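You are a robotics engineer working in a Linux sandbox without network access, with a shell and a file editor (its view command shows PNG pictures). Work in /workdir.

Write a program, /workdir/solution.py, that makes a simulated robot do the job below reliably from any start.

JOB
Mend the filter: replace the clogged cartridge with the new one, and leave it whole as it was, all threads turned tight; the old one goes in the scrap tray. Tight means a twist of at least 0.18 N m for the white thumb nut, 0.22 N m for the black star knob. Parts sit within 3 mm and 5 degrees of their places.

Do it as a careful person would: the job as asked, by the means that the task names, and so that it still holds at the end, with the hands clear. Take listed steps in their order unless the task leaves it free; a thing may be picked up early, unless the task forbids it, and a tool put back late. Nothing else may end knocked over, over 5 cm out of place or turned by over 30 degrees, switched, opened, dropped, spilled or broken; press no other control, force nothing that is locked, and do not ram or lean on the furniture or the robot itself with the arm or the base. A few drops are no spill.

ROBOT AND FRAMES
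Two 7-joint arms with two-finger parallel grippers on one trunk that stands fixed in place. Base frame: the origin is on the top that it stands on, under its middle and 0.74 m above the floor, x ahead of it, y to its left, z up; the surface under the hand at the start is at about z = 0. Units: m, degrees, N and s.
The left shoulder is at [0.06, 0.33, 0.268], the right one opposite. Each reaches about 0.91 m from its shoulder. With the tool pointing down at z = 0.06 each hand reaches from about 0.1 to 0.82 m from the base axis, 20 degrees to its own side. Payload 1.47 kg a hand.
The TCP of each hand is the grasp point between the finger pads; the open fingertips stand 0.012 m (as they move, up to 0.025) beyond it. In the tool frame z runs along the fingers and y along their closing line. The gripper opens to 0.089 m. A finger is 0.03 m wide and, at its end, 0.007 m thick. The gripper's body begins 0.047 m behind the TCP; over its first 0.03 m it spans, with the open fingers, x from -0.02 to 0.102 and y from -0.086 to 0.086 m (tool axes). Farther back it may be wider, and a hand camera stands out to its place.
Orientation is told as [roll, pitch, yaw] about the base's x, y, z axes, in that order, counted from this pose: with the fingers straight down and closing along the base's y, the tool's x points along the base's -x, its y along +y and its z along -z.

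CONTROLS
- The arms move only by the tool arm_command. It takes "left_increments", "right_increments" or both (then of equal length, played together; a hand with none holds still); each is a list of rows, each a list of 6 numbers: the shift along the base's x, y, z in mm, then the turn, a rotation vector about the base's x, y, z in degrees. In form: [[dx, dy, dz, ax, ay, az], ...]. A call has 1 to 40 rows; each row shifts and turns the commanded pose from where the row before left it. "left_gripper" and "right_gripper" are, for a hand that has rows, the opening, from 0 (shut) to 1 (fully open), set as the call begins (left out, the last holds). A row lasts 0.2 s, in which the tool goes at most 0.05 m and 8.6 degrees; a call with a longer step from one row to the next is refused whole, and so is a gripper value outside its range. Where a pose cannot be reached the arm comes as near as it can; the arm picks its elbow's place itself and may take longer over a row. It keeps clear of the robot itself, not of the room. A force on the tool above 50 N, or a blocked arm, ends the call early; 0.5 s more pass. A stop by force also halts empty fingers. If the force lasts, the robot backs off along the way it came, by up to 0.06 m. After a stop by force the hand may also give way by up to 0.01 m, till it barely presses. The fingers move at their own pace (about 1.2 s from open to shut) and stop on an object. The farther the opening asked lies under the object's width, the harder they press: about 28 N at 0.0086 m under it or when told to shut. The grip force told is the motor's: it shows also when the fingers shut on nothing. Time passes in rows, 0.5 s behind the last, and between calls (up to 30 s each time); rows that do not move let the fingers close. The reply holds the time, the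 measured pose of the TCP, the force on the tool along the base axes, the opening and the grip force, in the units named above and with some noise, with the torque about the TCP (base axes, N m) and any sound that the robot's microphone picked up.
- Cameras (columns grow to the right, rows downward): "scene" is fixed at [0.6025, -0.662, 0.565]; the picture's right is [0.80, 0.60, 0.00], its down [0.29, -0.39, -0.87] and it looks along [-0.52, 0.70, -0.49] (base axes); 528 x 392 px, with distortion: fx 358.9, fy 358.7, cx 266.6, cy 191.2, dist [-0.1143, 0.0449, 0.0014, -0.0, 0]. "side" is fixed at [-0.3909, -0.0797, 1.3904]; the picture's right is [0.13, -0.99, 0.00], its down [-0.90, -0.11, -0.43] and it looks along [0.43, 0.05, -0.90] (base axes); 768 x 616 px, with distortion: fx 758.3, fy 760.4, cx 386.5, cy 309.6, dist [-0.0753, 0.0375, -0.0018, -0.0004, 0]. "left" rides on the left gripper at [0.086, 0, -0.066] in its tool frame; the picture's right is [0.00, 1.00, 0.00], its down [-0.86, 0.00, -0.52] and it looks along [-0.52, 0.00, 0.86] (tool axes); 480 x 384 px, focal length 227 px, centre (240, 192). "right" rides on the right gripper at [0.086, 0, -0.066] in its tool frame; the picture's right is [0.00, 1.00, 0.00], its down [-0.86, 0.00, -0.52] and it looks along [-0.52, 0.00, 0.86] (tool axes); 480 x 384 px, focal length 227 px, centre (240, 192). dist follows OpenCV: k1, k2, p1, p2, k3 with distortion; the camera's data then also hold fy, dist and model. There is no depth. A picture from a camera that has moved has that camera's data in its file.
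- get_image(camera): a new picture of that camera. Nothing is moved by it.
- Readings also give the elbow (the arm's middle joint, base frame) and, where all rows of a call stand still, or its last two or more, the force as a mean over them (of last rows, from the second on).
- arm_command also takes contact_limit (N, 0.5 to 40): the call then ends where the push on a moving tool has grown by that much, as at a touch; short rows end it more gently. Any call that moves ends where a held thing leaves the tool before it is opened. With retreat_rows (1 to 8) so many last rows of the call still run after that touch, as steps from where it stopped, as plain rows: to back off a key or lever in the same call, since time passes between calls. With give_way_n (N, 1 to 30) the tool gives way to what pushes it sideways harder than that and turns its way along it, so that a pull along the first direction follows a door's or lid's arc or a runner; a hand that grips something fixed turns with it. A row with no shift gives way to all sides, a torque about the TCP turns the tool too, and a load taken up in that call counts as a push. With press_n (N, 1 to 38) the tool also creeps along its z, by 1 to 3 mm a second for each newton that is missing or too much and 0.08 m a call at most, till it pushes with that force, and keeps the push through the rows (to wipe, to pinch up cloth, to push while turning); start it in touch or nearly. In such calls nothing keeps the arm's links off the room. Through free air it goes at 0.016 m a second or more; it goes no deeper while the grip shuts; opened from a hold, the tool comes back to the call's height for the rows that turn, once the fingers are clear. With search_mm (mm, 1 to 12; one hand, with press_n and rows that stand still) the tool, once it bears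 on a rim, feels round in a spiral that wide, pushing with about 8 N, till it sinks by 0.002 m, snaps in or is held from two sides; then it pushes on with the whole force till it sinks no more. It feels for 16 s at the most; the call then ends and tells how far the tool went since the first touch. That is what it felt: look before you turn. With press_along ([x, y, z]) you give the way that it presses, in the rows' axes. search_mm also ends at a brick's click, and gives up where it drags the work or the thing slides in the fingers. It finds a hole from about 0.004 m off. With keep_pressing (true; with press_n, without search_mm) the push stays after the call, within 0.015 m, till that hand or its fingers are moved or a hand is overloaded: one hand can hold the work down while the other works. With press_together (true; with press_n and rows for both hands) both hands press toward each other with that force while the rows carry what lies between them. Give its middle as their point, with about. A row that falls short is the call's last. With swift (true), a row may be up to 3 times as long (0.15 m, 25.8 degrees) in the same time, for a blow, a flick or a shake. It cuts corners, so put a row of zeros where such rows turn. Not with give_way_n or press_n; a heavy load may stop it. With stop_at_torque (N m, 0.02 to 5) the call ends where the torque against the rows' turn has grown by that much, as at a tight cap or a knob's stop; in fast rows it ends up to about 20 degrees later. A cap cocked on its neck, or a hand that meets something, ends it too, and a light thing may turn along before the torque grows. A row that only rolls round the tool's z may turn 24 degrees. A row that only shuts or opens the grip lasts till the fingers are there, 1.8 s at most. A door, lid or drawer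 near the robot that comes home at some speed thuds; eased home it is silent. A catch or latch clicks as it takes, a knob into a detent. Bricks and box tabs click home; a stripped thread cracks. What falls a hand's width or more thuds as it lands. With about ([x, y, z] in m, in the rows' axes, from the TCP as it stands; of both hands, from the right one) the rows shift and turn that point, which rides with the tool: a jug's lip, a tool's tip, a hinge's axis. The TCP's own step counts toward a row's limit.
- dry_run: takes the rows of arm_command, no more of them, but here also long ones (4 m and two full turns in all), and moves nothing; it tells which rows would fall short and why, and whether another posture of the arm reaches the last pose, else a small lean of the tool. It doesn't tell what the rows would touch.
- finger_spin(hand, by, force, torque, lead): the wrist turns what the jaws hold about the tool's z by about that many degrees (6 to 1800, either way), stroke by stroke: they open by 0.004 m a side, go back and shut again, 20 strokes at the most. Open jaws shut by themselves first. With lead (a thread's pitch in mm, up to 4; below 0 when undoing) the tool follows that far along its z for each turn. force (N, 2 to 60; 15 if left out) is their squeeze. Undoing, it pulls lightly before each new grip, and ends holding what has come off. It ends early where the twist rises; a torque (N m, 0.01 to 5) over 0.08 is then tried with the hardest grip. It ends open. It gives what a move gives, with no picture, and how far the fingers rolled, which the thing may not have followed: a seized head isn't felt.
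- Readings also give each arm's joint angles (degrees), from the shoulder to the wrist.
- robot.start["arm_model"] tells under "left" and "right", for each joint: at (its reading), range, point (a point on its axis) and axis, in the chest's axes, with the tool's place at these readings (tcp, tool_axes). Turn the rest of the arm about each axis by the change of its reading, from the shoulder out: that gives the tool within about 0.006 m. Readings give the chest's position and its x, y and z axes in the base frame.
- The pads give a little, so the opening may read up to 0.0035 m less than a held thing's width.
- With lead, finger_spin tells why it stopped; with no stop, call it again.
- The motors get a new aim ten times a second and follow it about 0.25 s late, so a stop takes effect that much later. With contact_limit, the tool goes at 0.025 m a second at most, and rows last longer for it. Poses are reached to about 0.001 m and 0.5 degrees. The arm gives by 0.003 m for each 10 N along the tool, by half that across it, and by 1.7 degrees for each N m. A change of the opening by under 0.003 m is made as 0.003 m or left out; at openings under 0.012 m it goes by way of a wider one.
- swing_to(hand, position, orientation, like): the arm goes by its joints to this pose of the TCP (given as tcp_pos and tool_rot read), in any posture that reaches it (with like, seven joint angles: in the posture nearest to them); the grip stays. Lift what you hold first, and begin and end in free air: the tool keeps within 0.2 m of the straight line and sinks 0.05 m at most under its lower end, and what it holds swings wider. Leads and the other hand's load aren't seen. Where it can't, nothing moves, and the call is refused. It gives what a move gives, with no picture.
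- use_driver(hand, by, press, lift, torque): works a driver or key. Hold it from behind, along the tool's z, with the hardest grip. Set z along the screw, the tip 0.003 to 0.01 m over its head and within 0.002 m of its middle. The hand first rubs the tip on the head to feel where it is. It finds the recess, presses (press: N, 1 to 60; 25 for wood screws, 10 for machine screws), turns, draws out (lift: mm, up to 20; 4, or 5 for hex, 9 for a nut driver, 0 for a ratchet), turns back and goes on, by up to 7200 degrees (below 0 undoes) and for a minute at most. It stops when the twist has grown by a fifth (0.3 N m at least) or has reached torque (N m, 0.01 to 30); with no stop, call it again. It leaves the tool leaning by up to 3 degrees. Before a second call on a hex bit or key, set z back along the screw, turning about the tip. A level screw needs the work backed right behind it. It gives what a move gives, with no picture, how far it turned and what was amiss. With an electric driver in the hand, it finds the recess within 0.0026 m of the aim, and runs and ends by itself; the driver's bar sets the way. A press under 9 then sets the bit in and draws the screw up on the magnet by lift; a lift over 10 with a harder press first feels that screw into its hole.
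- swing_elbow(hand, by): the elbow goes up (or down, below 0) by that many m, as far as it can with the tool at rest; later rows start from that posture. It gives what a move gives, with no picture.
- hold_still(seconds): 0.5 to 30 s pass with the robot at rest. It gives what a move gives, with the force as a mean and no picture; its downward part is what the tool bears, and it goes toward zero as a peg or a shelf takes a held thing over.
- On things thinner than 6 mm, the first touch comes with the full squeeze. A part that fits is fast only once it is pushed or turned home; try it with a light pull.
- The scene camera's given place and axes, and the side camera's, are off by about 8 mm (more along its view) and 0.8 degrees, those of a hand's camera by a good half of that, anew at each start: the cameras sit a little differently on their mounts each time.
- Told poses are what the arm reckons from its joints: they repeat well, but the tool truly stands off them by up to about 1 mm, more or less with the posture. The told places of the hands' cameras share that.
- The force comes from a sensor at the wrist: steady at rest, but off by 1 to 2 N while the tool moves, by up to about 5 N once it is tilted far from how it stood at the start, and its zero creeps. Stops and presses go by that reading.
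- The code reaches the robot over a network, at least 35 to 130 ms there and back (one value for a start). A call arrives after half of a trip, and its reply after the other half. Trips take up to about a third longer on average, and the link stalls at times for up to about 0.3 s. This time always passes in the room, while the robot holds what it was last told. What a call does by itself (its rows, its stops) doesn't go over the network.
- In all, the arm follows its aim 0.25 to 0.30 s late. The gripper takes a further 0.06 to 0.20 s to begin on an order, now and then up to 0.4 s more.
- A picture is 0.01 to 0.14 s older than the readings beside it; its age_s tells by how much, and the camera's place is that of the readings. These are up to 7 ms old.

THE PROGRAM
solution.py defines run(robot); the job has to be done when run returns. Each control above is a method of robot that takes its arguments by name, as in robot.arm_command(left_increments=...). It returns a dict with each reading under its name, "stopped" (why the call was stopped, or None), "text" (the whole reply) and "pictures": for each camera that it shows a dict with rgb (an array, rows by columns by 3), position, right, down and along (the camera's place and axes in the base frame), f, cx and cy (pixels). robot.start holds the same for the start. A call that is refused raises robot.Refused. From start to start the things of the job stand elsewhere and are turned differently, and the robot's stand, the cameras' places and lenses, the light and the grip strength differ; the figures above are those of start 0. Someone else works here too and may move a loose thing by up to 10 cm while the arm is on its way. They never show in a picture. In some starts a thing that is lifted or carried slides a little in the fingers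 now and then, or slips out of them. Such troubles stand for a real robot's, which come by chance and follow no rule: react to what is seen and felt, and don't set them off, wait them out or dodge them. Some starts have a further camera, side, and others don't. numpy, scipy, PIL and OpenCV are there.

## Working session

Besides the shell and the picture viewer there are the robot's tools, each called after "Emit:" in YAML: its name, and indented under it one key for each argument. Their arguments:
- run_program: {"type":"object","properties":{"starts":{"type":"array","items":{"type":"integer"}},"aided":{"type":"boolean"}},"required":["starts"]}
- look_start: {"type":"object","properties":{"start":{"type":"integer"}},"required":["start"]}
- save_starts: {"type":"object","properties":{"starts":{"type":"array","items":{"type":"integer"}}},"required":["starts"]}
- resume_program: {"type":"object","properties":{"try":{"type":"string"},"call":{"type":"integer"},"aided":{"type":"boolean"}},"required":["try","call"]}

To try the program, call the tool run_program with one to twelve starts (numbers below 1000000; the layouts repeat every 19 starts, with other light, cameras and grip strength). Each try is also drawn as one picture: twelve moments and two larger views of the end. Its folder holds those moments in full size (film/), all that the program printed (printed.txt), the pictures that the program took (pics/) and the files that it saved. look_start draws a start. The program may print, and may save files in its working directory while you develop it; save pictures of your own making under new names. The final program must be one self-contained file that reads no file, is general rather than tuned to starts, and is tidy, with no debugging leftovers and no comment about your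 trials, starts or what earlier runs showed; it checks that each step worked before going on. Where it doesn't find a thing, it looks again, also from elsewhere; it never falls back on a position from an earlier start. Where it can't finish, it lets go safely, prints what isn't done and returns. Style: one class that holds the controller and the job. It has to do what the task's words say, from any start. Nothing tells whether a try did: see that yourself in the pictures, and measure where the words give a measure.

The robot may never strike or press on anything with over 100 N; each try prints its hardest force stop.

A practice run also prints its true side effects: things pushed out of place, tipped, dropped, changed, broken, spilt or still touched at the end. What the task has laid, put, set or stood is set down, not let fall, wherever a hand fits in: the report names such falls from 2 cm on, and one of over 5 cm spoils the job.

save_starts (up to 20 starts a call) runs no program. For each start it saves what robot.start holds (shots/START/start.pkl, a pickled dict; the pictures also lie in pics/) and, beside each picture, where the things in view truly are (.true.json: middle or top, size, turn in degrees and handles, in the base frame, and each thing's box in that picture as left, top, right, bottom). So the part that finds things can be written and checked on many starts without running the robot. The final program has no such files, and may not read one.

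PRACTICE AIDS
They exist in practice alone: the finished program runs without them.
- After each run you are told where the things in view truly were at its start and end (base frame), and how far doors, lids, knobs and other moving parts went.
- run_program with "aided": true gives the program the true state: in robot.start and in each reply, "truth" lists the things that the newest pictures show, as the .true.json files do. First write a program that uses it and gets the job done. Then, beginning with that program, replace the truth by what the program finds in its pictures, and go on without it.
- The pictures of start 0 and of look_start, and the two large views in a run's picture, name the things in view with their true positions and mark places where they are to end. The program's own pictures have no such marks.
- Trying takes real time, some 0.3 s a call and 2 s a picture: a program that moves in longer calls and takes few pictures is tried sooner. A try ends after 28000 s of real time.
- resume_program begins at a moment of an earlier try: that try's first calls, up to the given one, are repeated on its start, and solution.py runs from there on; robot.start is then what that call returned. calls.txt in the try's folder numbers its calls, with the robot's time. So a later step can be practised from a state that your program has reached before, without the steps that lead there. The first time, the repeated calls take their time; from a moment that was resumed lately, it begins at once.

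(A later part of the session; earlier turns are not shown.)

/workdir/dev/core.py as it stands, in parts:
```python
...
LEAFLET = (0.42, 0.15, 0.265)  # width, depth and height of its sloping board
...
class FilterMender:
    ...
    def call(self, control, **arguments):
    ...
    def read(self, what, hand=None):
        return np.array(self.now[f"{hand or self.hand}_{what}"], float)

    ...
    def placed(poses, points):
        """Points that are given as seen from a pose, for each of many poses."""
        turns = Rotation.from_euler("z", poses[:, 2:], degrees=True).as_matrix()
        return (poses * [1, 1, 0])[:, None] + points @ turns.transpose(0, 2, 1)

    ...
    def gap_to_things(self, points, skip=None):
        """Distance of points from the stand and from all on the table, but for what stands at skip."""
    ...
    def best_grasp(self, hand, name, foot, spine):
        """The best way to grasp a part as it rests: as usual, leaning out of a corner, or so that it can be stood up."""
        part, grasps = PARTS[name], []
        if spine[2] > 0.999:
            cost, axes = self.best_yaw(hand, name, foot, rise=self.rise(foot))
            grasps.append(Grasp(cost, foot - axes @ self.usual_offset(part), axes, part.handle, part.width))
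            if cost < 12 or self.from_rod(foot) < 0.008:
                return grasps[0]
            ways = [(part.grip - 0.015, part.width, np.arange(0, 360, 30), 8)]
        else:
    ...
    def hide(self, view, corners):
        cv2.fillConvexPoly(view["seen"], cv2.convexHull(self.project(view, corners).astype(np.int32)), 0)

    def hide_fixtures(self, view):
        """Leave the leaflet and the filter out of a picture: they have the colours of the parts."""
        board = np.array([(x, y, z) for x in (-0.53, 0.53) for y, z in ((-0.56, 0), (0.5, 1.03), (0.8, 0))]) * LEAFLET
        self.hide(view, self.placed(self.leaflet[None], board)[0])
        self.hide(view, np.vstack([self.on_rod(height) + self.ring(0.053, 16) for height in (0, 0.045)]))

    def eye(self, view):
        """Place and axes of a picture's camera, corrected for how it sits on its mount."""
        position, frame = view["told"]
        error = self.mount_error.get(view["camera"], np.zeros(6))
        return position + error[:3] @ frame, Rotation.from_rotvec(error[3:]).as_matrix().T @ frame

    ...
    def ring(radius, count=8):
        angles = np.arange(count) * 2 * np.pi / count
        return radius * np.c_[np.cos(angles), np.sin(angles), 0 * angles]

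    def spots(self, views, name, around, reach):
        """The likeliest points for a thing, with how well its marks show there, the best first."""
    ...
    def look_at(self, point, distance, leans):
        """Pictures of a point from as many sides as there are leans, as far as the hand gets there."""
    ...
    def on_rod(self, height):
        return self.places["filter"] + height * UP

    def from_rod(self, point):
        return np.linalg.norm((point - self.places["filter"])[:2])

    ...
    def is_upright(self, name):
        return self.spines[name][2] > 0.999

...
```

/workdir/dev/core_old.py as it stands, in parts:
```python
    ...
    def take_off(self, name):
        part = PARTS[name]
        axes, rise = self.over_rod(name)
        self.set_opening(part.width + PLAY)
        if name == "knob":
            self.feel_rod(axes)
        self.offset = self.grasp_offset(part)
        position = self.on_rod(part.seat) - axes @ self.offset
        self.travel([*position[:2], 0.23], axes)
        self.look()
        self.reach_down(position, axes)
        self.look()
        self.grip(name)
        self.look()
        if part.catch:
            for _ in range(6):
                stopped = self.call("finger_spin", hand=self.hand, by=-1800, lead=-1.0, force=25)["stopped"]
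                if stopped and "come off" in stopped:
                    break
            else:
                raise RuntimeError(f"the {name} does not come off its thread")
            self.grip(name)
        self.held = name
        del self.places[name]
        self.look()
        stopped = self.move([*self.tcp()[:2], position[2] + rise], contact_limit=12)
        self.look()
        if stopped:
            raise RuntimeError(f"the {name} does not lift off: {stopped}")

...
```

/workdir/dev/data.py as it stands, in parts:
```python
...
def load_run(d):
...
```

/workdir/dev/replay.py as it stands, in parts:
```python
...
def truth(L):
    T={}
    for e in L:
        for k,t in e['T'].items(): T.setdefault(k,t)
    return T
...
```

```bash
cd /workdir && sed -n 820,1200p dev/core.py
```

```text
                    return
        raise RuntimeError("the filter and the tray are not both to be seen")

    def locate(self, name, views, reach):
        """Correct a part's place by close pictures, or forget it if the last does not show it within reach."""
        foot, spine = self.places[name], self.spines[name]
        spread = (0.0005, 0.0005, reach / 3) if self.is_on_rod(name) else (reach / 3, reach / 3, 0)
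        _, quality, found, spine = self.fit(views[-1:], name, foot, spine, spread)
        if quality < FAIR_FIT or np.linalg.norm(found - foot) > reach:
            self.forget(name)
            raise RuntimeError(f"the {name} is not where it should be")
        if len(views) > 1:
            _, _, found, spine = self.fit(views, name, found, spine, spread)
        self.places[name], self.spines[name] = found, spine

    def forget(self, name):
        self.last_seen[name] = self.places.pop(name) * [1, 1, 0]

    def examine(self, name, spot):
        """Look closely at a spot on the table and try every way in which a part could rest there."""
        part = PARTS[name]
        self.use_nearer_hand(spot, 0.22)
        views = self.look_at(spot, 0.22, (0, 25, 25))
        spot = self.spots(views, name, spot, 0.04)[0][0]
        fits = []
        for tilt in np.radians(part.tilts):
            for bearing in np.radians(np.arange(0, 360, 30 if 0 < tilt < np.pi else 360)):
                spine = np.array([np.sin(tilt) * np.cos(bearing), np.sin(tilt) * np.sin(bearing), np.cos(tilt)])
                guess = self.resting(name, spot - spine * min(part.handle, part.height - 0.01), spine)
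                fits.append(self.fit(views, name, *guess, (0.006, 0.006, 0.002), 5))
        fits.sort(key=lambda fit: -fit[0])
        flat, propped = (max((self.fit(views, name, foot, spine, (0.003, 0.003, rise), 14, tipping)
                              for _, _, foot, spine in fits[:5]), key=lambda fit: fit[0])
                         for rise, tipping in ((0.002, 0.0), (0.005, 0.2)))
        return propped if propped[0] > 1.2 * flat[0] and propped[3] @ flat[3] < 0.995 else flat

    def examine_rod(self, name):
        """Look closely at the filter and try a part at every height of the rod."""
        views = self.look_at(self.on_rod(0.12), 0.22, (0, 10))
        return max((self.fit(views, name, self.on_rod(height), spread=(0.001, 0.001, 0.003))
                    for height in np.arange(PARTS[name].seat, ROD_TIP + 0.005, 0.006)), key=lambda fit: fit[0])

    def find_tray_again(self):
        last = self.places["tray"]
        self.use_nearer_hand(last, 0.4)
        spot, sure = self.spots(self.look_at(last, 0.4, (-20, -20)), "tray", last, 0.25)[0]
        if sure > 0.6:
            self.places["tray"] = spot * [1, 1, 0]

    def search(self, name):
        """Find a part again: on the rod, near where it was last, or anywhere on the table."""
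        part, last = PARTS[name], self.last_seen[name]
        if self.from_rod(last) < 0.08:
            _, quality, foot, _ = self.examine_rod(name)
            if quality > GOOD_FIT and self.from_rod(foot) < 0.005 and foot[2] > part.seat - 0.003:
                self.places[name], self.spines[name] = self.on_rod(foot[2]), UP
                return
        tried, best = [], (0, None, None)
        for count, point in enumerate(np.array([last, last, *SWEEP])):
            distance = 0.5 if count else 0.35
            self.use_nearer_hand(point, distance)
            views = self.look_at(point, distance, (-10, -10))
            for view in views:
                self.hide_fixtures(view)
            for spot, sure in self.spots(views, name, point, distance):
                if sure > 0.4 and best[0] < SURE_FIT and all(np.linalg.norm(spot - old) > 0.025 for old in tried):
                    tried.append(spot)
                    _, quality, foot, spine = self.examine(name, spot)
                    middle = foot + spine * part.height / 2
                    quality -= 0.03 * sum(np.linalg.norm((middle - pose[1])[:2]) < 0.06 for pose in self.failures)
                    if quality > best[0] and self.from_rod(middle) > 0.05 + part.radius / 2:
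                        best = quality, foot, spine
            if best[0] > max(SURE_FIT - 0.03 * count, FAIR_FIT):
                self.places[name], self.spines[name] = best[1:]
                return
        raise LookupError(f"the {name} is nowhere to be seen")

    # ---------------------------------------------------------------- handling

    def on_rod(self, height):
        return self.places["filter"] + height * UP

    def from_rod(self, point):
        return np.linalg.norm((point - self.places["filter"])[:2])

    def is_on_rod(self, name):
        return self.from_rod(self.places[name]) < 0.008

    def on_filter(self):
        """The parts on the rod, from the lowest to the highest."""
        names = [name for name in PARTS if name in self.places and self.is_on_rod(name)]
        return sorted(names, key=lambda name: PARTS[name].seat + PARTS[name].height)

    def is_upright(self, name):
        return self.spines[name][2] > 0.999

    def usual_spine(self, name):
        return self.facing(0.0, PARTS[name].lean)[2]

    def is_usual(self, name, spine):
        """Whether a part with this axis in the tool frame is held as it is when taken upright."""
        return spine @ self.usual_spine(name) > 0.9999

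    def rise(self, foot):
        """The lift that takes a part clear of the table, or of the rod if it is on it."""
        return ROD_TIP + 0.028 - foot[2] if self.from_rod(foot) < 0.008 else 0.06

    def better_hand(self, name, goal, loyalty=3):
        """The hand that can more easily take a part and bring it to its goal."""
        part = PARTS[name]

        def cost(hand):
            taking, bringing = self.best_grasp(hand, name, self.places[name], self.spines[name]).cost, 0
            if not np.isfinite(taking):
                return 1000 + loyalty * (hand != self.hand)
            if self.is_upright(name) and goal == "table":
                bringing = self.free_spot(hand, name, self.usual_offset(part), self.usual_spine(name))[0]
            elif self.is_upright(name):
                foot = self.on_rod(part.seat) if goal == "filter" else self.places["tray"] + TRAY_FLOOR * UP
                bringing = self.best_yaw(hand, name, foot, rise=self.rise(foot))[0]
            return taking + min(50, bringing) + loyalty * (hand != self.hand)
        return min(HANDS, key=cost)

    def reach_down(self, name, position, axes):
        self.move(position, axes, contact_limit=6)
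        if np.linalg.norm(self.tcp() - position) > 0.004:
            self.failures.append((self.hand, position, axes))
            self.forget(name)
            raise RuntimeError(f"something keeps the fingers from the {name}")
        self.settle(position, axes)

    def grip(self, name, width):
        self.set_opening(0)
        if abs(self.read("opening") - width) > (0.005 if self.is_upright(name) else 0.014):
            self.failures.append((self.hand, self.tcp(), self.axes()))
            self.forget(name)
            raise RuntimeError(f"the {name} is not between the fingers")

    def hold(self, name, position, axes):
        """Note that the part is in the fingers, which were at the given pose when they shut."""
        self.offset, self.spine = (self.places[name] - position) @ axes, self.spines[name] @ axes
        self.held = name
        self.put_down.discard(name)
        self.forget(name)

    def take_off(self, name):
        """Unscrew a part if it is threaded, and lift it off the rod."""
        part, rise = PARTS[name], self.rise(self.places[name])
        cost, position, axes, *_ = self.best_grasp(self.hand, name, self.places[name], UP)
        if not np.isfinite(cost):
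            raise RuntimeError(f"the {name} cannot be reached on the filter")
        self.set_opening(part.width + PLAY)
        self.travel([*position[:2], 0.23], axes)
        seated = abs(self.places[name][2] - part.seat) < 1e-6
        if seated:
            self.sight(self.look(), name, 0.002)
        position = self.places[name] - axes @ self.usual_offset(part)
        self.reach_down(name, position, axes)
        self.grip(name, part.width)
        if part.catch:
            if seated:
                across = axes[:2, 1] / 0.0004
                self.calibrate(np.r_[np.zeros(6), across, across @ self.tcp()[:2]])
            for _ in range(6):
                if "come off" in (self.call("finger_spin", hand=self.hand, by=-1800, lead=-1.0, force=25)["stopped"] or ""):
                    break
            else:
                raise RuntimeError(f"the {name} does not come off its thread")
            self.grip(name, part.width)
        self.hold(name, self.places[name] - axes @ self.usual_offset(part), axes)
        stopped = (self.move(self.tcp() + 0.012 * UP, contact_limit=12)
                   or self.move([*self.tcp()[:2], position[2] + rise], contact_limit=12))
        if stopped:
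            raise RuntimeError(f"the {name} does not lift off: {stopped}")
        if part.catch:
            self.straighten()

    def straighten(self):
        """Turn the wrist back after strokes on a thread, and bring the elbow up again."""
        joints = self.read("joint angles")
        roll = -joints[6] * self.forward(self.hand, joints)[3][0, 6]
        self.rows([[0, 0, 0, *(roll / 24).tolist()]] * 24)
        self.call("swing_elbow", hand=self.hand, by=0.2)

    def pick_up(self, name):
        """Come down on a loose part in steps, looking each time whether it is still there."""
        cost, position, axes, handle, width = self.best_grasp(self.hand, name, self.places[name], self.spines[name])
        if not np.isfinite(cost):
            if self.setbacks % 3 == 2:
                self.failures.append((self.hand, position, axes))
                self.forget(name)
            raise RuntimeError(f"the {name} cannot be reached")
        self.set_opening(max(width, PARTS[name].span) + PLAY)
        self.travel(position + 0.08 * UP, axes)
        views = []
        for reach, height in ((0.018, 0.04), (0.006, 0.0)):
            before = self.places[name] + self.spines[name] * handle
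            views.append(self.look())
            self.locate(name, views, reach)
            position = position + (self.places[name] + self.spines[name] * handle - before) * [1, 1, 0]
            self.reach_down(name, position + height * UP, axes)
        self.grip(name, width)
        self.hold(name, position, axes)
        if self.move(self.tcp() + 0.05 * UP):
            raise RuntimeError(f"the {name} does not lift")

    def release(self, foot, rise):
        """Let go of the held part, whose foot should be at a place, and look whether it stands there."""
        name, upright, self.held = self.held, self.is_usual(self.held, self.spine), None
        self.set_opening(max(self.read("opening"), PARTS[name].span) + PLAY)
        self.places[name], self.spines[name] = foot, UP
        self.put_down.add(name)
        self.move(self.tcp() + rise * UP)
        if not upright:
            self.forget(name)
        elif not (PARTS[name].catch and self.is_on_rod(name)):
            view = self.look()
            self.locate(name, [view], 0.009)
            if np.linalg.norm(self.places[name] - foot) < 0.003 and not self.is_on_rod(name):
                self.places[name] = foot
                self.sight(view, name, 0.002)

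    def set_down(self, foot, axes):
        position = foot - axes @ self.offset
        self.travel(position + 0.045 * UP, axes)
        self.move(position - 0.008 * UP, axes, contact_limit=4)
        if self.tcp()[2] > position[2] + 0.012 + 0.004 * self.setbacks:
            self.failures.append((self.hand, position, axes))
            raise RuntimeError(f"something is under the {self.held}")
        self.release(foot, 0.08)

    def put_aside(self):
        cost, foot, axes = self.free_spot(self.hand, self.held, self.offset, self.spine)
        if not np.isfinite(cost):
            raise RuntimeError(f"there is no free place for the {self.held}")
        self.set_down(foot, axes)

    def scrap(self):
        """Stand the held part in the tray, after a look whether the tray is still there."""
        foot = self.places["tray"] + TRAY_FLOOR * UP
        cost, axes = self.best_yaw(self.hand, self.held, foot, rise=0.11)
        if not np.isfinite(cost):
            raise RuntimeError("the tray cannot be reached")
        self.travel(foot - axes @ self.offset + 0.11 * UP, axes)
        spot, sure = self.spots([self.look()], "tray", foot, 0.16)[0]
        if sure < 0.5 or np.linalg.norm((spot - foot)[:2]) > 0.04:
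            raise RuntimeError("the tray is not where it should be")
        self.set_down(foot, axes)

    def mount(self):
        """Lower the held part over the rod onto its seat, and turn it tight if it is threaded."""
        name = self.held
        part = PARTS[name]
        rise = ROD_TIP + 0.028 - part.seat
        cost, axes = self.best_yaw(self.hand, name, self.on_rod(part.seat), rise=rise)
        if not np.isfinite(cost):
            raise RuntimeError("the filter cannot be reached")
        self.travel(self.on_rod(part.seat + rise) - axes @ self.offset, axes)
        self.settle(self.on_rod(ROD_TIP + 0.012) - axes @ self.offset, axes)
        position = self.on_rod(part.seat + part.catch) - axes @ self.offset
        for step in range(6):
            if step % 2:
                self.rows([STILL] * 3, press_n=8, search_mm=4)
                position[:2] = self.tcp()[:2]
            else:
                self.move(position - 0.003 * UP, contact_limit=4)
            if self.tcp()[2] < position[2] + min(0.0018 + 0.0012 * step, 0.0052):  # the part may have slid a little
                break
        else:
            raise RuntimeError(f"the {name} does not go on")
        if part.catch:
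            self.tighten()
        self.release(self.on_rod(part.seat), 0.235 - self.tcp()[2])
        if part.catch:
            self.straighten()

    def tighten(self):
        """Spin the part down its thread until it resists; resistance in the first turns is a jam."""
        name, self.held = self.held, None
        self.last_seen[name] = self.places["filter"]
        for count, share in enumerate((1, 1, 1, 1, 1, 0.75, 0.75)):
            stopped = self.call("finger_spin", hand=self.hand, by=1800, lead=1.0, force=20,
                                torque=share * PARTS[name].torque)["stopped"]
            if stopped:
                break
        if "rose to the torque" not in (stopped or "") or count == 0:
            raise RuntimeError(f"the {name} does not turn tight: {stopped}")
        self.held = name

    def back_off(self):
        """After a setback: open an empty hand, and lift it or its load straight up and clear."""
        near_rod = self.from_rod(self.tcp()) < 0.05
        if not self.held and self.read("opening") < 0.05:
            self.set_opening(0.065)
        lowest = self.tcp() + self.axes() @ (self.offset if self.held else 0.025 * UP)
        rise = (ROD_TIP + 0.03 if near_rod else 0.07) - lowest[2]
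        if rise > 0.005 and self.move(self.tcp() + rise * UP, contact_limit=15) and self.held and near_rod:
            self.held = None
            self.set_opening(0.075)
            self.move([*self.tcp()[:2], 0.235], contact_limit=15)

    # ---------------------------------------------------------------- the job

    def has_arrived(self, name, goal):
        part, foot = PARTS[name], self.places[name]
        if goal == "table":
            return self.is_upright(name) and self.from_rod(foot) > 0.1 and self.gap_to_things(foot, foot) > part.radius + 0.02
        if goal == "tray":
            there = np.linalg.norm((foot - self.places["tray"])[:2]) < 0.04
        else:
            there = self.is_on_rod(name) and abs(foot[2] - part.seat) < 0.003
        return there and name in self.put_down

    def bring(self, name, goal):
        """Get a part onto the table, into the tray or onto the filter, from wherever it turns out to be."""
        self.setbacks, self.failures, trouble = 0, [], None
        for _ in range(ATTEMPTS):
            try:
                if trouble:
                    self.back_off()
                    trouble = None
                if self.held:
                    self.put_aside()
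                if goal == "tray" and self.setbacks:
                    self.find_tray_again()
                if name not in self.places:
                    self.search(name)
                if self.has_arrived(name, goal):
                    return
                self.use(self.better_hand(name, goal))
                if not self.evidence[self.hand] and not self.get_bearings():
                    raise RuntimeError("the filter is not to be seen")
                if self.is_on_rod(name):
                    self.take_off(name)
                else:
                    self.pick_up(name)
                if goal == "table" or not self.is_usual(name, self.spine):
                    self.put_aside()
                elif goal == "tray":
                    self.scrap()
                else:
                    self.mount()
            except RuntimeError as error:
                self.setbacks, trouble = self.setbacks + 1, error
        raise LookupError(f"the {name} could not be brought to the {goal}: {trouble or 'it does not stay there'}")

    def work(self):
        steps = [("knob", "table"), ("bell", "table"), ("nut", "table"), ("old cartridge", "tray"),
                 ("new cartridge", "filter"), ("nut", "filter"), ("bell", "filter"), ("knob", "filter")]
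        try:
            self.survey()
            while steps:
                self.bring(*steps[0])
                steps.pop(0)
        except (RuntimeError, LookupError) as error:
            print(f"Stopped: {error}. Not done: " + ", ".join(f"{name} to the {goal}" for name, goal in steps))
        self.leave()

    def leave(self):
        """Put down what is still held and take the hand away."""
        try:
            if "filter" in self.places:
                self.back_off()
            if self.held:
                self.put_aside()
            self.rest()
        except RuntimeError as error:
            print(f"The arm is not back at rest: {error}")


def run(robot):
    FilterMender(robot).work()
```

```bash
cd /workdir && cat mk.sh nt.sh && cat dev/aid.py && cat dev/drop.py && ls runs | tail -30
```

```text
#!/bin/bash
# mk.sh            -> logging build;  mk.sh "DROP=[..];PHASES=[..];TILT=(a,b);NEAR=..;SEED=.." -> forced drops
cd /workdir
if [ -z "$1" ]; then cat dev/core.py dev/aid.py > solution.py; else (cat dev/core.py dev/aid.py; echo "$1"; cat dev/drop.py) > solution.py; fi
python3 -c "import ast;ast.parse(open('solution.py').read())"
#!/bin/bash
for d in "$@"; do echo "== $d"; grep -v "sight\|spots\|in hand\|joints\|leaflet (\|elbow\|spin \|back_off\|^END\|^[0-9.]* \(survey\|get_bear\|take_off\|set_down\|pick_up\|mount\|scrap\|search\)\|locate.* err .* tilt 0 0$" $d/notes.txt | cut -c1-${W:-190}; done
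import json,traceback,builtins
LOG=open('notes.txt','w',buffering=1)
def note(*a): builtins.print(*a,file=LOG)
def print(*a): note(*a); builtins.print(*a)
np.set_printoptions(precision=4,suppress=True,linewidth=200)
NAMES={'knob':'black star knob','bell':'clear filter bell','nut':'white thumb nut','old cartridge':'clogged cartridge','new cartridge':'cartridge','tray':'scrap tray','leaflet':'leaflet'}
def mm(x): return (np.asarray(x)*1000).round(1)
class Dev(FilterMender):
    truth={}; shots=0; handled=set()
    def grip(self,name,width): self.handled.add(NAMES[name]); super().grip(name,width)
    def release(self,*a): self.handled.add(NAMES[self.held]); super().release(*a)
    def note(self,*a): note('   ',self.now['time'],*a)
    def call(self,control,**k):
        held=self.held
        try: r=super().call(control,**k)
        except RuntimeError as e:
            self.note('CALL FAILED',control,e,self.tcp(),self.now.get('heard')); raise
        if control=='get_image':
            for t in r.get('truth') or []:
                o=self.truth.get(t['name'])
                if o and 'centre' in t and t['name'] not in self.handled and np.linalg.norm(np.subtract(t['centre'],o['centre']))>.004: self.note('MOVED',t['name'],o['centre'],t['centre'],t['tilt'],'tcp',self.tcp())
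                if t['name']!=NAMES.get(self.held): self.handled.discard(t['name'])
                self.truth[t['name']]=t
            p=r['pictures'][k['camera']]; self.shots+=1
            with open('log.jsonl','a') as f: f.write(json.dumps(dict(cam=k['camera'],position=list(map(float,p['position'])),held=self.held,truth=r.get('truth'),mount={h:e.tolist() for h,e in self.mount_error.items()},now={a:b for a,b in self.now.items() if a.startswith(('left','right','time'))}))+'\n')
        else:
            if r['stopped'] and not any(s in r['stopped'] for s in('as much as','come off','rose to')): self.note(control,'STOPPED',r['stopped'],self.tcp())
            if r.get('heard'): self.note('HEARD',r['heard'])
            if control=='swing_to':
                d=np.abs(self.read('joint angles')-k['like']).max(); e=np.linalg.norm(self.tcp()-k['position'])
                if d>25 or e>0.002: self.note('swing off',np.array(k['like']).round(),self.read('joint angles'),e)
            if control=='swing_elbow': self.note('elbow',self.read('joint angles'))
            if control=='finger_spin' and r['stopped']: self.note('spin',r['stopped'][:22],self.tcp()[2])
        return r
    def off(self,name):
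        t=self.truth.get(NAMES[name])
        if not t or name not in self.places: return t and (t['centre'],t['tilt'])
        return 'err',mm(self.places[name]+self.spines[name]*PARTS[name].height/2-t['centre']),'tilt',round(np.degrees(np.arccos(self.spines[name][2].clip(-1,1)))),t['tilt']
    def fit(self,*a,**k):
        r=super().fit(*a,**k); self.qs=getattr(self,'qs',[])[-3:]+[round(float(r[1]),2)]; return r
    def locate(self,name,views,reach):
        self.qs=[]
        try: super().locate(name,views,reach)
        finally: self.note('locate',name,self.qs,*(self.off(name) or ()))
    def sight(self,view,name,spread):
        r=super().sight(view,name,spread)
        if spread<.005: self.note('sight',name,r,self.qs[-1],mm(self.places['filter']),mm(self.mount_error[self.hand]))
        return r
    def search(self,name):
        super().search(name); self.note('FOUND',name,self.places[name],self.spines[name],*(self.off(name) or ()))
    def examine(self,name,spot):
        r=super().examine(name,spot); self.note('examine',name,spot,np.round(r[:2],2),r[2],r[3].round(2),'tilt',round(np.degrees(np.arccos(r[3][2].clip(-1,1)))),[self.truth.get(NAMES[name],{}).get(k) for k in('centre','tilt')]); return r
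    def examine_rod(self,name):
        r=super().examine_rod(name); self.note('examine rod',name,np.round(r[:2],2),r[2],*(self.off(name) or ())); return r
    def best_pose(self,f,*a):
        r=super().best_pose(f,*a); t=self.truth.get('leaflet'); self.note('leaflet',r,t and 'leaf' in f.__name__ and (t['centre'],t['yaw'])); return r
    def routes(self,*a):
        for self.nroute,r in enumerate(super().routes(*a)): yield r
    def plan(self,*a):
        r=super().plan(*a)
        if self.nroute>7: self.note('LONG PLAN',self.nroute,len(r),self.tcp(),a[0])
        return r
    def creep(self,route):
        if not self.held: self.note('CREEP')
        return super().creep(route)
    def spots(self,views,name,around,reach):
        r=super().spots(views,name,around,reach)
        if reach>.15: self.note('spots',name,[(mm(p).round().tolist(),round(float(s),2)) for p,s in r[:2]],self.truth.get(NAMES.get(name,'clear filter bell'),{}).get('centre'))
        return r
    def in_hand(self,tag):
        if not self.truth: return
        v=self.look(); t=self.truth.get(NAMES[self.held]); p=PARTS[self.held]
        if t:
            o=np.array(t['centre'])-self.tcp()-self.axes()@(self.offset+self.spine*p.height/2); d=o@self.facing(self.read('tool_rot')[2])
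            self.note('SLID' if np.abs(d).max()>.003 or (t['tilt']>2 and self.is_usual(self.held,self.spine)) else 'in hand',tag,self.held,mm(d),t['tilt'])
    def travel(self,position,axes):
        if self.held: self.in_hand('before')
        super().travel(position,axes)
        if self.held: self.in_hand('after'); self.note('joints',self.read('joint angles'))
    def rows(self,rows,**k):
        r=super().rows(rows,**k)
        if 'search_mm' in k: self.note('SEARCHED',self.held,r,self.tcp())
        return r
def wrap(n):
    base=getattr(Dev,n)
    def f(self,*a):
        note(self.now['time'],n,self.hand,self.held,a[:1] if n!='bring' else a)
        try: return base(self,*a)
        except (RuntimeError,LookupError) as e:
            note('TROUBLE',n,e); raise
    setattr(Dev,n,f)
for n in ('take_off','pick_up','set_down','mount','scrap','search','get_bearings','back_off','survey'): wrap(n)
def run(robot):
    d=Dev(robot)
    try: d.work(); note('END',d.now['time'],d.shots,[(t['name'],t.get('centre'),t.get('tilt')) for t in d.truth.values() if 'tilt' in t])
    except Exception: print('CRASH',traceback.format_exc()[-900:])
def dropping(self,position,axes):
    if not hasattr(self,'drng'):
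        self.drng=np.random.default_rng(int(abs(self.robot.start['left_tcp_pos'][0])*1e5)+SEED); self.done=set()
    name=self.held
    key=(name,'off' if name and self.goal!='filter' else 'on')
    if name in DROP and key not in self.done and key[1] in PHASES and self.is_usual(self.held,self.spine):
        self.done.add(key); r=self.drng
        route=self.plan(np.asarray(position),axes)
        route=np.concatenate([np.linspace(a,b,int(np.abs(b-a).max()/6)+2)[1:] for a,b in zip(route,route[1:])])
        P,A=self.forward(self.hand,route)[:2]
        ok=[i for i in range(len(P)) if self.from_rod(P[i])>NEAR] or [len(P)-1]
        k=r.choice(ok); self.follow(P[:k+1],A[:k+1])
        tilt=r.uniform(*TILT)
        if tilt>1:
            best=None
            for b in r.uniform(0,360,12):
                rv=np.array([np.cos(np.radians(b)),np.sin(np.radians(b)),0])*tilt
                a=Rotation.from_rotvec(rv,degrees=True).as_matrix()@self.axes()
                c=self.rate(self.hand,self.tcp()[None],a[None],0.06)[0]
                if best is None or c<best[0]: best=c,a
            if np.isfinite(best[0]): self.move(self.tcp(),best[1])
        self.held=None; self.last_seen[name]=self.tcp()*[1,1,0]
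        self.set_opening(0.08); self.rows([STILL]*5); self.note('FORCED DROP',name,self.tcp(),round(tilt))
        raise RuntimeError('forced drop')
    _travel(self,position,axes)
_travel=Dev.travel; Dev.travel=dropping
_bring=Dev.bring
def bringing(self,name,goal):
    self.goal=goal; note(self.now['time'],'BRING',name,goal); _bring(self,name,goal)
Dev.bring=bringing; Dev.goal=None
032_start1
032_start13
032_start2
032_start5
032_start8
032_start9
033_start20
033_start22
033_start24
033_start25
033_start28
033_start29
033_start30
033_start31
033_start32
033_start33
033_start35
033_start42
034_start20
034_start28
034_start29
034_start32
034_start33
034_start34
034_start35
034_start36
034_start37
034_start38
034_start39
034_start40
```

```bash
cd /workdir && python3 - <<'E'
s=open('dev/core.py').read()
old=s[s.index('    def hide_fixtures(self, view):'):s.index('    def eye(self, view):')]
new='''    def without_fixtures(self, views):
        """Pictures with the leaflet and the filter left out: they have the colours of the parts."""
        board = np.array([(x, y, z) for x in (-0.53, 0.53) for y, z in ((-0.56, 0), (0.5, 1.03), (0.8, 0))]) * LEAFLET
        views = [dict(view, seen=view["seen"].copy()) for view in views]
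        for view in views:
            self.hide(view, self.placed(self.leaflet[None], board)[0])
            self.hide(view, np.vstack([self.on_rod(height) + self.ring(0.053, 16) for height in (0, 0.045)]))
        return views

'''
s=s.replace(old,new)
s=s.replace('''        spot = self.spots(views, name, spot, 0.04)[0][0]
''','''        spot = self.spots(self.without_fixtures(views), name, spot, 0.04)[0][0]
''')
s=s.replace('''            views = self.look_at(point, distance, (-10, -10))
            for view in views:
                self.hide_fixtures(view)
''','''            views = self.without_fixtures(self.look_at(point, distance, (-10, -10)))
''')
open('dev/core.py','w').write(s)
E
grep -n "hide_fixtures" dev/*.py; cat dev/t_exam2.py; awk 'length>120{print FILENAME": "FNR": "length}' dev/core.py
```

```text
dev/core_d.py:543:    def hide_fixtures(self, view):
dev/core_d.py:880:                self.hide_fixtures(view)
dev/t_wood.py:17:        p=load_pic(e['file']); m.now.update(e['now']); v=m.develop(p,e['cam']); m.hide_fixtures(v)
import t_exam
from t_exam import *
from multiprocessing import Pool
t_exam.NV=3
def one(d):
    out=[]; seen=set()
    for m,views,name,spot,T,tag in cases([d]):
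        key=(name,tuple(np.round(T['centre'],2)),T['tilt'])
        if np.linalg.norm((spot-T['centre'])[:2])>.07 or key in seen: continue
        seen.add(key); m.table=np.array([.22,0,-90]); m.use_nearer_hand=lambda *a:None; m.look_at=lambda *a:views
        m.within_table=lambda g:np.ones(len(g))
        rec=[]; f=core.FilterMender.fit
        def fit(*a): r=f(m,*a); rec.append(r); return r
        m.fit=fit; r=m.examine(name,spot); fl=max(rec[-10:-5],key=lambda x:x[0]); pr=max(rec[-5:],key=lambda x:x[0])
        if name=='bell' or True:
            fl=max([x for x in rec[-10:-5]],key=lambda x:x[0])
        tl=lambda x:round(np.degrees(np.arccos(x[3][2].clip(-1,1)))); er=lambda x:round(np.linalg.norm(x[2]+x[3]*PARTS[name].height/2-T['centre'])*1000)
        out.append(f"{tag} {name} true {T['tilt']} z{T['centre'][2]} flat {tl(fl)} e{er(fl)} q{fl[1]:.2f} | prop {tl(pr)} e{er(pr)} ratio {pr[0]/fl[0]:.2f}")
    return out
if __name__=='__main__':
    for o in Pool(2).imap(one,sorted(glob.glob('/workdir/runs/02[9]_*')+glob.glob('/workdir/runs/03[0234]_*'))):
        for l in o: print(l)
dev/core.py: 336: 121
dev/core.py: 985: 124
dev/core.py: 1127: 126
```

```bash
cd /workdir && python3 - <<'E'
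s=open('dev/core.py').read()
s=s.replace('"""The best way to grasp a part as it rests: as usual, leaning out of a corner, or so that it can be stood up."""','"""The best way to grasp a part as it rests: as usual, leaning out of a corner, or so as to stand it up."""')
s=s.replace('''                if "come off" in (self.call("finger_spin", hand=self.hand, by=-1800, lead=-1.0, force=25)["stopped"] or ""):
                    break
''','''                stopped = self.call("finger_spin", hand=self.hand, by=-1800, lead=-1.0, force=25)["stopped"]
                if "come off" in (stopped or ""):
                    break
''')
s=s.replace('''            return self.is_upright(name) and self.from_rod(foot) > 0.1 and self.gap_to_things(foot, foot) > part.radius + 0.02
''','''            clear = self.from_rod(foot) > 0.1 and self.gap_to_things(foot, foot) > part.radius + 0.02
            return clear and self.is_upright(name)
''')
open('dev/core.py','w').write(s)
E
awk 'length>120{print FILENAME": "FNR": "length}' dev/core.py
cd dev && export OMP_NUM_THREADS=1 OPENBLAS_NUM_THREADS=1 && time timeout 550 python3 t_exam2.py 2>&1 | awk '{print}' | cut -c1-150 | tail -70
```

```text
multiprocessing.pool.RemoteTraceback: 
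"""
Traceback (most recent call last):
  File "/workdir/dev/t_exam2.py", line 14, in one
    m.fit=fit; r=m.examine(name,spot); fl=max(rec[-10:-5],key=lambda x:x[0]); pr=max(rec[-5:],key=lambda x:x[0])
                 ~~~~~~~~~^^^^^^^^^^^
  File "/workdir/dev/core.py", line 846, in examine
    spot = self.spots(self.without_fixtures(views), name, spot, 0.04)[0][0]
                      ~~~~~~~~~~~~~~~~~~~~~^^^^^^^
  File "/workdir/dev/core.py", line 548, in without_fixtures
    self.hide(view, self.placed(self.leaflet[None], board)[0])
                                ~~~~~~~~~~~~^^^^^^
TypeError: 'NoneType' object is not subscriptable
"""

The above exception was the direct cause of the following exception:

Traceback (most recent call last):
  File "/workdir/dev/t_exam2.py", line 21, in <module>
    for o in Pool(2).imap(one,sorted(glob.glob('/workdir/runs/02[9]_*')+glob.glob('/workdir/runs/03[0234]_*'))):
             ~~~~~~~~~~~~^^^^^^^^^^^^^^^^^^^^^^^^^^^^^^^^^^^^^^^^^^^^^^^^^^^^^^^^^^^^^^^^^^^^^^^^^^^^^^^^^^^^^^
TypeError: 'NoneType' object is not subscriptable
real	0m1.655s
user	0m1.479s
sys	0m0.567s
```

```bash
cd /workdir && cat dev/t_exam.py | head -40; cat dev/replay.py | head -60; sed -n 1,25p dev/t_wood.py
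```

```text
from replay import *
import re
def cases(runs):
    for d in runs:
        L=load_run(d); m=mender(d)
        for l in open(d+'/notes.txt'):
            g=re.match(r'\s+([\d.]+) examine (knob|nut|bell|old cartridge|new cartridge) \[(.*?)\]',l)
            if not g: continue
            t=float(g[1]); name=g[2]; spot=np.array(g[3].split(),float)
            es=[e for e in L if e['now']['time']<=t+.01 and e['cam'] in HANDS][-NV:]
            m.mount_error={h:np.array(x) for h,x in es[-1]['mount'].items()}
            T=[e['T'][NAMES[name]] for e in L if e['now']['time']<=t+.01 and NAMES[name] in e['T']][-1]
            yield m,[view(m,e) for e in es],name,spot,T,d[-11:]+' '+g[1]
NV=2
if __name__=='__main__':
  for m,views,name,spot,T,tag in cases(sorted(glob.glob('/workdir/runs/'+sys.argv[1]))):
    part=PARTS[name]; spot = m.spots(views, name, spot, 0.04)[0][0]; out=[]
    for tilt in np.radians(part.tilts):
        fits=[]
        for bearing in np.radians(np.arange(0, 360, 30 if 0 < tilt < np.pi else 360)):
            spine = np.array([np.sin(tilt) * np.cos(bearing), np.sin(tilt) * np.sin(bearing), np.cos(tilt)])
            foot = np.r_[(spot - spine * min(part.handle, part.height - 0.01))[:2], m.resting_height(name, spine)]
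            fits.append(m.fit(views, name, foot, spine, (0.006, 0.006, 0), 5))
        b=max(fits,key=lambda f:f[0]); b=m.fit(views,name,b[2],b[3],(.003,.003,0.0),10)
        out.append((round(np.degrees(tilt)),round(b[0]),round(float(b[1]),2)))
    print(tag,name,'true',T['tilt'],round(np.linalg.norm((spot-T['centre'])[:2])*1000),out)
import sys,pickle,importlib,time; sys.path.insert(0,'/workdir/dev')
from data import *
import core
from core import *
class Fake:
    Refused=KeyError
    def __init__(s,start): s.start=start
def mender(d):
    n=int(d.split('start')[-1]); st=pickle.load(open(f'/workdir/shots/{n%19}/start.pkl','rb'))
    return core.FilterMender(Fake(st))
def view(m,e,pic=None):
    m.now.update(e['now']); p=pic or load_pic(e['file'])
    return m.develop(p,e['cam'])
def truth(L):
    T={}
    for e in L:
        for k,t in e['T'].items(): T.setdefault(k,t)
    return T
def draw(m,v,name,foot,spine=UP,im=None,col=(0,255,0)):
    im=v['rgb'][...,::-1].copy() if im is None else im
    a=np.cross(spine,[1,0,0.01]); a/=np.linalg.norm(a); b=np.cross(spine,a); t=np.linspace(0,2*np.pi,40)[:,None]
    for lo,hi,r,c in SHAPES[name]:
        for z in (lo,hi):
            for p in m.project(v,foot+spine*z+r*(np.cos(t)*a+np.sin(t)*b)): cv2.circle(im,(int(round(p[0])),int(round(p[1]))),0,col,-1)
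    return im
SURVEYS=sorted(glob.glob('/workdir/runs/02[567]_*'))
from replay import *
from multiprocessing import Pool
mix = np.array([[1, 0, -1], [-0.5, 1, -0.5], [0.3, 0.5, 0.2]], np.float32)
def one(d):
    try: L=load_run(d)
    except Exception: return []
    m=mender(d); T=truth(L); out=[]
    if 'black star knob' not in T: return []
    f=np.r_[T['black star knob']['centre'][:2],0]; m.places={'filter':f}
    if 'scrap tray' in T: m.places['tray']=np.r_[T['scrap tray']['centre'][:2],0]
    t=T.get('leaflet')
    if t: y=np.radians(t['yaw']); m.leaflet=np.r_[np.array(t['centre'][:2])+0.02*np.array([np.sin(y),-np.cos(y)]),t['yaw']]
    else: m.leaflet=np.array([-.2,-.05,128])
    m.table=np.array([f[0],f[1],90 if abs(f[0]-.22)<.005 else 135])
    G=np.mgrid[-.4:.9:.012,-.7:.7:.012,0:1].reshape(3,-1).T; G=G[(m.within_table(G)>.03)&(m.gap_to_things(G)>.04)]
    for e in L:
        p=load_pic(e['file']); m.now.update(e['now']); v=m.develop(p,e['cam']); m.hide_fixtures(v)
        tones=np.log(cv2.GaussianBlur(p['rgb'].astype(np.float32),(0,0),.7)+4)@mix.T
        px=m.project(v,G); seen=m.sample(v,px,ANY)[1]>0
        c,r=np.rint(px[seen]).astype(int).T
        if len(c)<30: continue
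        tt=tones[r,c]; out.append((e['file'],e['cam'],np.median(tt,0),tones[::4,::4].reshape(-1,3).astype(np.float16),float(np.mean(v['colours'][r,c,WOOD]))))
    return out
if __name__=='__main__':
    R=sum(Pool(2).map(one,sorted(glob.glob('/workdir/runs/02[5-9]_*')+glob.glob('/workdir/runs/03[023]_*'))),[])
```

```bash
cd /workdir/dev && python3 - <<'E'
s=open('t_exam2.py').read()
s=s.replace("        rec=[]; f=","""        TT=truth(load_run(d)); f0=np.r_[TT['black star knob']['centre'][:2],0]; m.places={'filter':f0}; t=TT.get('leaflet')
        if t: y=np.radians(t['yaw']); m.leaflet=np.r_[np.array(t['centre'][:2])+0.02*np.array([np.sin(y),-np.cos(y)]),t['yaw']]
        else: m.leaflet=np.array([-.2,-.05,128])
        rec=[]; f=""")
open('t_exam2.py','w').write(s)
E
export OMP_NUM_THREADS=1 OPENBLAS_NUM_THREADS=1 && time timeout 570 python3 t_exam2.py 2>&1 | cut -c1-150 | tail -70
```

```text
029_start21 669.5 nut true 0 z0.01 flat 0 e1 q0.46 | prop 1 e1 ratio 1.00
029_start26 312.1 bell true 90 z0.043 flat 90 e1 q0.34 | prop 90 e1 ratio 1.00
/030_start1 320.2 knob true 90 z0.019 flat 90 e2 q0.55 | prop 88 e2 ratio 1.00
/030_start1 390.3 knob true 0 z0.014 flat 0 e2 q0.57 | prop 3 e2 ratio 1.02
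/030_start1 457.8 bell true 0 z0.057 flat 0 e1 q0.49 | prop 0 e1 ratio 1.00
/030_start1 701.9 nut true 0 z0.01 flat 0 e1 q0.49 | prop 0 e1 ratio 1.00
/030_start1 765.6 old cartridge true 90 z0.032 flat 90 e1 q0.55 | prop 90 e1 ratio 1.00
/030_start1 824.2 new cartridge true 90 z0.028 flat 90 e1 q0.42 | prop 90 e1 ratio 1.00
/030_start1 899.2 new cartridge true 180 z0.03 flat 0 e1 q0.43 | prop 0 e1 ratio 1.00
/030_start1 987.3 nut true 111 z0.017 flat 110 e1 q0.38 | prop 113 e1 ratio 1.06
/030_start1 1074.2 nut true 180 z0.01 flat 180 e2 q0.47 | prop 179 e2 ratio 1.00
/030_start1 1166.4 nut true 180 z0.01 flat 180 e2 q0.48 | prop 179 e2 ratio 1.00
/030_start1 1257.7 nut true 180 z0.01 flat 180 e1 q0.47 | prop 179 e1 ratio 1.01
/030_start1 1302.4 nut true 180 z0.01 flat 180 e1 q0.48 | prop 179 e1 ratio 1.00
/030_start2 323.6 knob true 58 z0.017 flat 58 e2 q0.55 | prop 60 e2 ratio 1.01
/030_start2 395.1 knob true 0 z0.014 flat 0 e2 q0.54 | prop 2 e2 ratio 0.99
/030_start2 466.9 bell true 90 z0.043 flat 90 e2 q0.40 | prop 93 e2 ratio 1.00
/030_start4 316.3 knob true 58 z0.017 flat 58 e1 q0.53 | prop 57 e1 ratio 1.00
/030_start4 386.7 knob true 0 z0.014 flat 0 e2 q0.57 | prop 1 e2 ratio 1.01
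/030_start4 440.5 bell true 0 z0.057 flat 0 e1 q0.44 | prop 0 e1 ratio 1.00
/030_start4 710.1 nut true 0 z0.01 flat 0 e2 q0.45 | prop 0 e2 ratio 1.00
/030_start4 772.2 old cartridge true 90 z0.028 flat 90 e2 q0.55 | prop 90 e2 ratio 1.00
/030_start4 880.3 old cartridge true 0 z0.03 flat 0 e1 q0.59 | prop 0 e1 ratio 1.00
/030_start4 980.7 new cartridge true 0 z0.03 flat 0 e1 q0.48 | prop 0 e1 ratio 1.00
/030_start4 1087.6 nut true 0 z0.01 flat 0 e1 q0.51 | prop 1 e1 ratio 1.01
/030_start9 336.8 knob true 90 z0.019 flat 90 e1 q0.44 | prop 90 e2 ratio 1.00
/032_start1 294.0 knob true 90 z0.019 flat 90 e2 q0.53 | prop 87 e2 ratio 1.00
/032_start1 356.4 knob true 0 z0.014 flat 0 e2 q0.55 | prop 7 e2 ratio 1.00
/032_start1 421.3 bell true 89 z0.043 flat 90 e10 q0.44 | prop 90 e10 ratio 1.00
032_start13 328.8 knob true 180 z0.014 flat 180 e0 q0.57 | prop 174 e1 ratio 1.02
032_start13 393.7 knob true 90 z0.019 flat 90 e0 q0.55 | prop 90 e0 ratio 1.00
032_start13 448.7 knob true 0 z0.014 flat 0 e1 q0.59 | prop 2 e1 ratio 1.02
032_start13 494.1 bell true 0 z0.057 flat 0 e1 q0.47 | prop 1 e1 ratio 1.01
032_start13 738.4 nut true 0 z0.01 flat 0 e1 q0.47 | prop 0 e1 ratio 1.00
032_start13 888.5 old cartridge true 90 z0.031 flat 90 e1 q0.60 | prop 90 e1 ratio 1.00
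/032_start2 292.9 knob true 90 z0.019 flat 90 e2 q0.50 | prop 87 e2 ratio 1.02
/032_start2 365.6 knob true 0 z0.014 flat 0 e1 q0.53 | prop 5 e2 ratio 1.01
/032_start2 427.7 bell true 90 z0.043 flat 90 e8 q0.30 | prop 85 e5 ratio 1.01
/032_start2 501.1 bell true 0 z0.057 flat 0 e2 q0.44 | prop 0 e2 ratio 1.00
/032_start2 747.6 nut true 0 z0.01 flat 0 e1 q0.48 | prop 0 e1 ratio 1.00
/032_start2 804.9 old cartridge true 90 z0.028 flat 90 e1 q0.57 | prop 90 e1 ratio 1.00
/032_start2 879.9 old cartridge true 90 z0.028 flat 90 e1 q0.56 | prop 90 e1 ratio 1.00
/032_start2 969.5 old cartridge true 180 z0.03 flat 0 e1 q0.59 | prop 1 e1 ratio 1.01
/032_start2 1051.2 new cartridge true 0 z0.03 flat 0 e2 q0.43 | prop 0 e2 ratio 1.00
/032_start2 1141.7 nut true 0 z0.01 flat 0 e1 q0.48 | prop 0 e1 ratio 1.00
/032_start2 1493.0 bell true 90 z0.043 flat 90 e1 q0.39 | prop 91 e1 ratio 1.05
/032_start2 1578.3 bell true 132 z0.049 flat 90 e31 q0.25 | prop 135 e2 ratio 2.42
/032_start5 287.5 knob true 0 z0.014 flat 0 e2 q0.55 | prop 3 e2 ratio 1.02
/032_start5 371.9 bell true 79 z0.052 flat 90 e1 q0.29 | prop 80 e2 ratio 1.35
/032_start5 424.2 bell true 80 z0.052 flat 90 e2 q0.30 | prop 80 e1 ratio 1.30
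/032_start5 457.8 bell true 79 z0.052 flat 90 e2 q0.29 | prop 79 e1 ratio 1.30
/032_start5 510.2 bell true 79 z0.052 flat 90 e4 q0.26 | prop 79 e2 ratio 1.27
/032_start8 282.8 knob true 180 z0.014 flat 180 e1 q0.55 | prop 175 e1 ratio 1.00
/032_start8 357.6 knob true 90 z0.019 flat 90 e1 q0.55 | prop 91 e1 ratio 1.04
/032_start8 414.8 knob true 0 z0.014 flat 0 e2 q0.57 | prop 2 e1 ratio 1.01
/032_start8 460.1 bell true 0 z0.057 flat 0 e2 q0.46 | prop 0 e2 ratio 1.01
/032_start9 324.5 knob true 58 z0.017 flat 58 e1 q0.49 | prop 56 e1 ratio 1.00
033_start22 830.6 bell true 0 z0.057 flat 0 e2 q0.44 | prop 0 e2 ratio 1.00
033_start22 910.4 knob true 0 z0.014 flat 0 e1 q0.52 | prop 4 e1 ratio 1.00
033_start30 858.9 knob true 0 z0.014 flat 0 e1 q0.55 | prop 4 e1 ratio 1.00
033_start33 642.5 nut true 0 z0.01 flat 0 e1 q0.51 | prop 1 e1 ratio 1.00
034_start28 748.8 nut true 0 z0.01 flat 0 e1 q0.49 | prop 1 e1 ratio 1.00
034_start33 583.5 nut true 0 z0.01 flat 0 e1 q0.48 | prop 1 e1 ratio 1.00
034_start34 884.8 bell true 0 z0.057 flat 0 e1 q0.45 | prop 0 e1 ratio 1.00
034_start37 667.9 nut true 0 z0.01 flat 0 e0 q0.42 | prop 1 e0 ratio 1.00
034_start38 883.4 bell true 0 z0.057 flat 0 e0 q0.49 | prop 0 e1 ratio 1.01
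034_start38 940.2 bell true 0 z0.057 flat 0 e0 q0.48 | prop 0 e0 ratio 1.00
034_start38 1020.7 knob true 0 z0.014 flat 0 e1 q0.57 | prop 1 e1 ratio 1.01
034_start39 672.0 nut true 0 z0.01 flat 0 e1 q0.46 | prop 0 e1 ratio 1.00
real	4m8.971s
user	7m56.344s
sys	0m2.208s
```

```bash
cd /workdir && ./mk.sh
```

```text
(no output)
```

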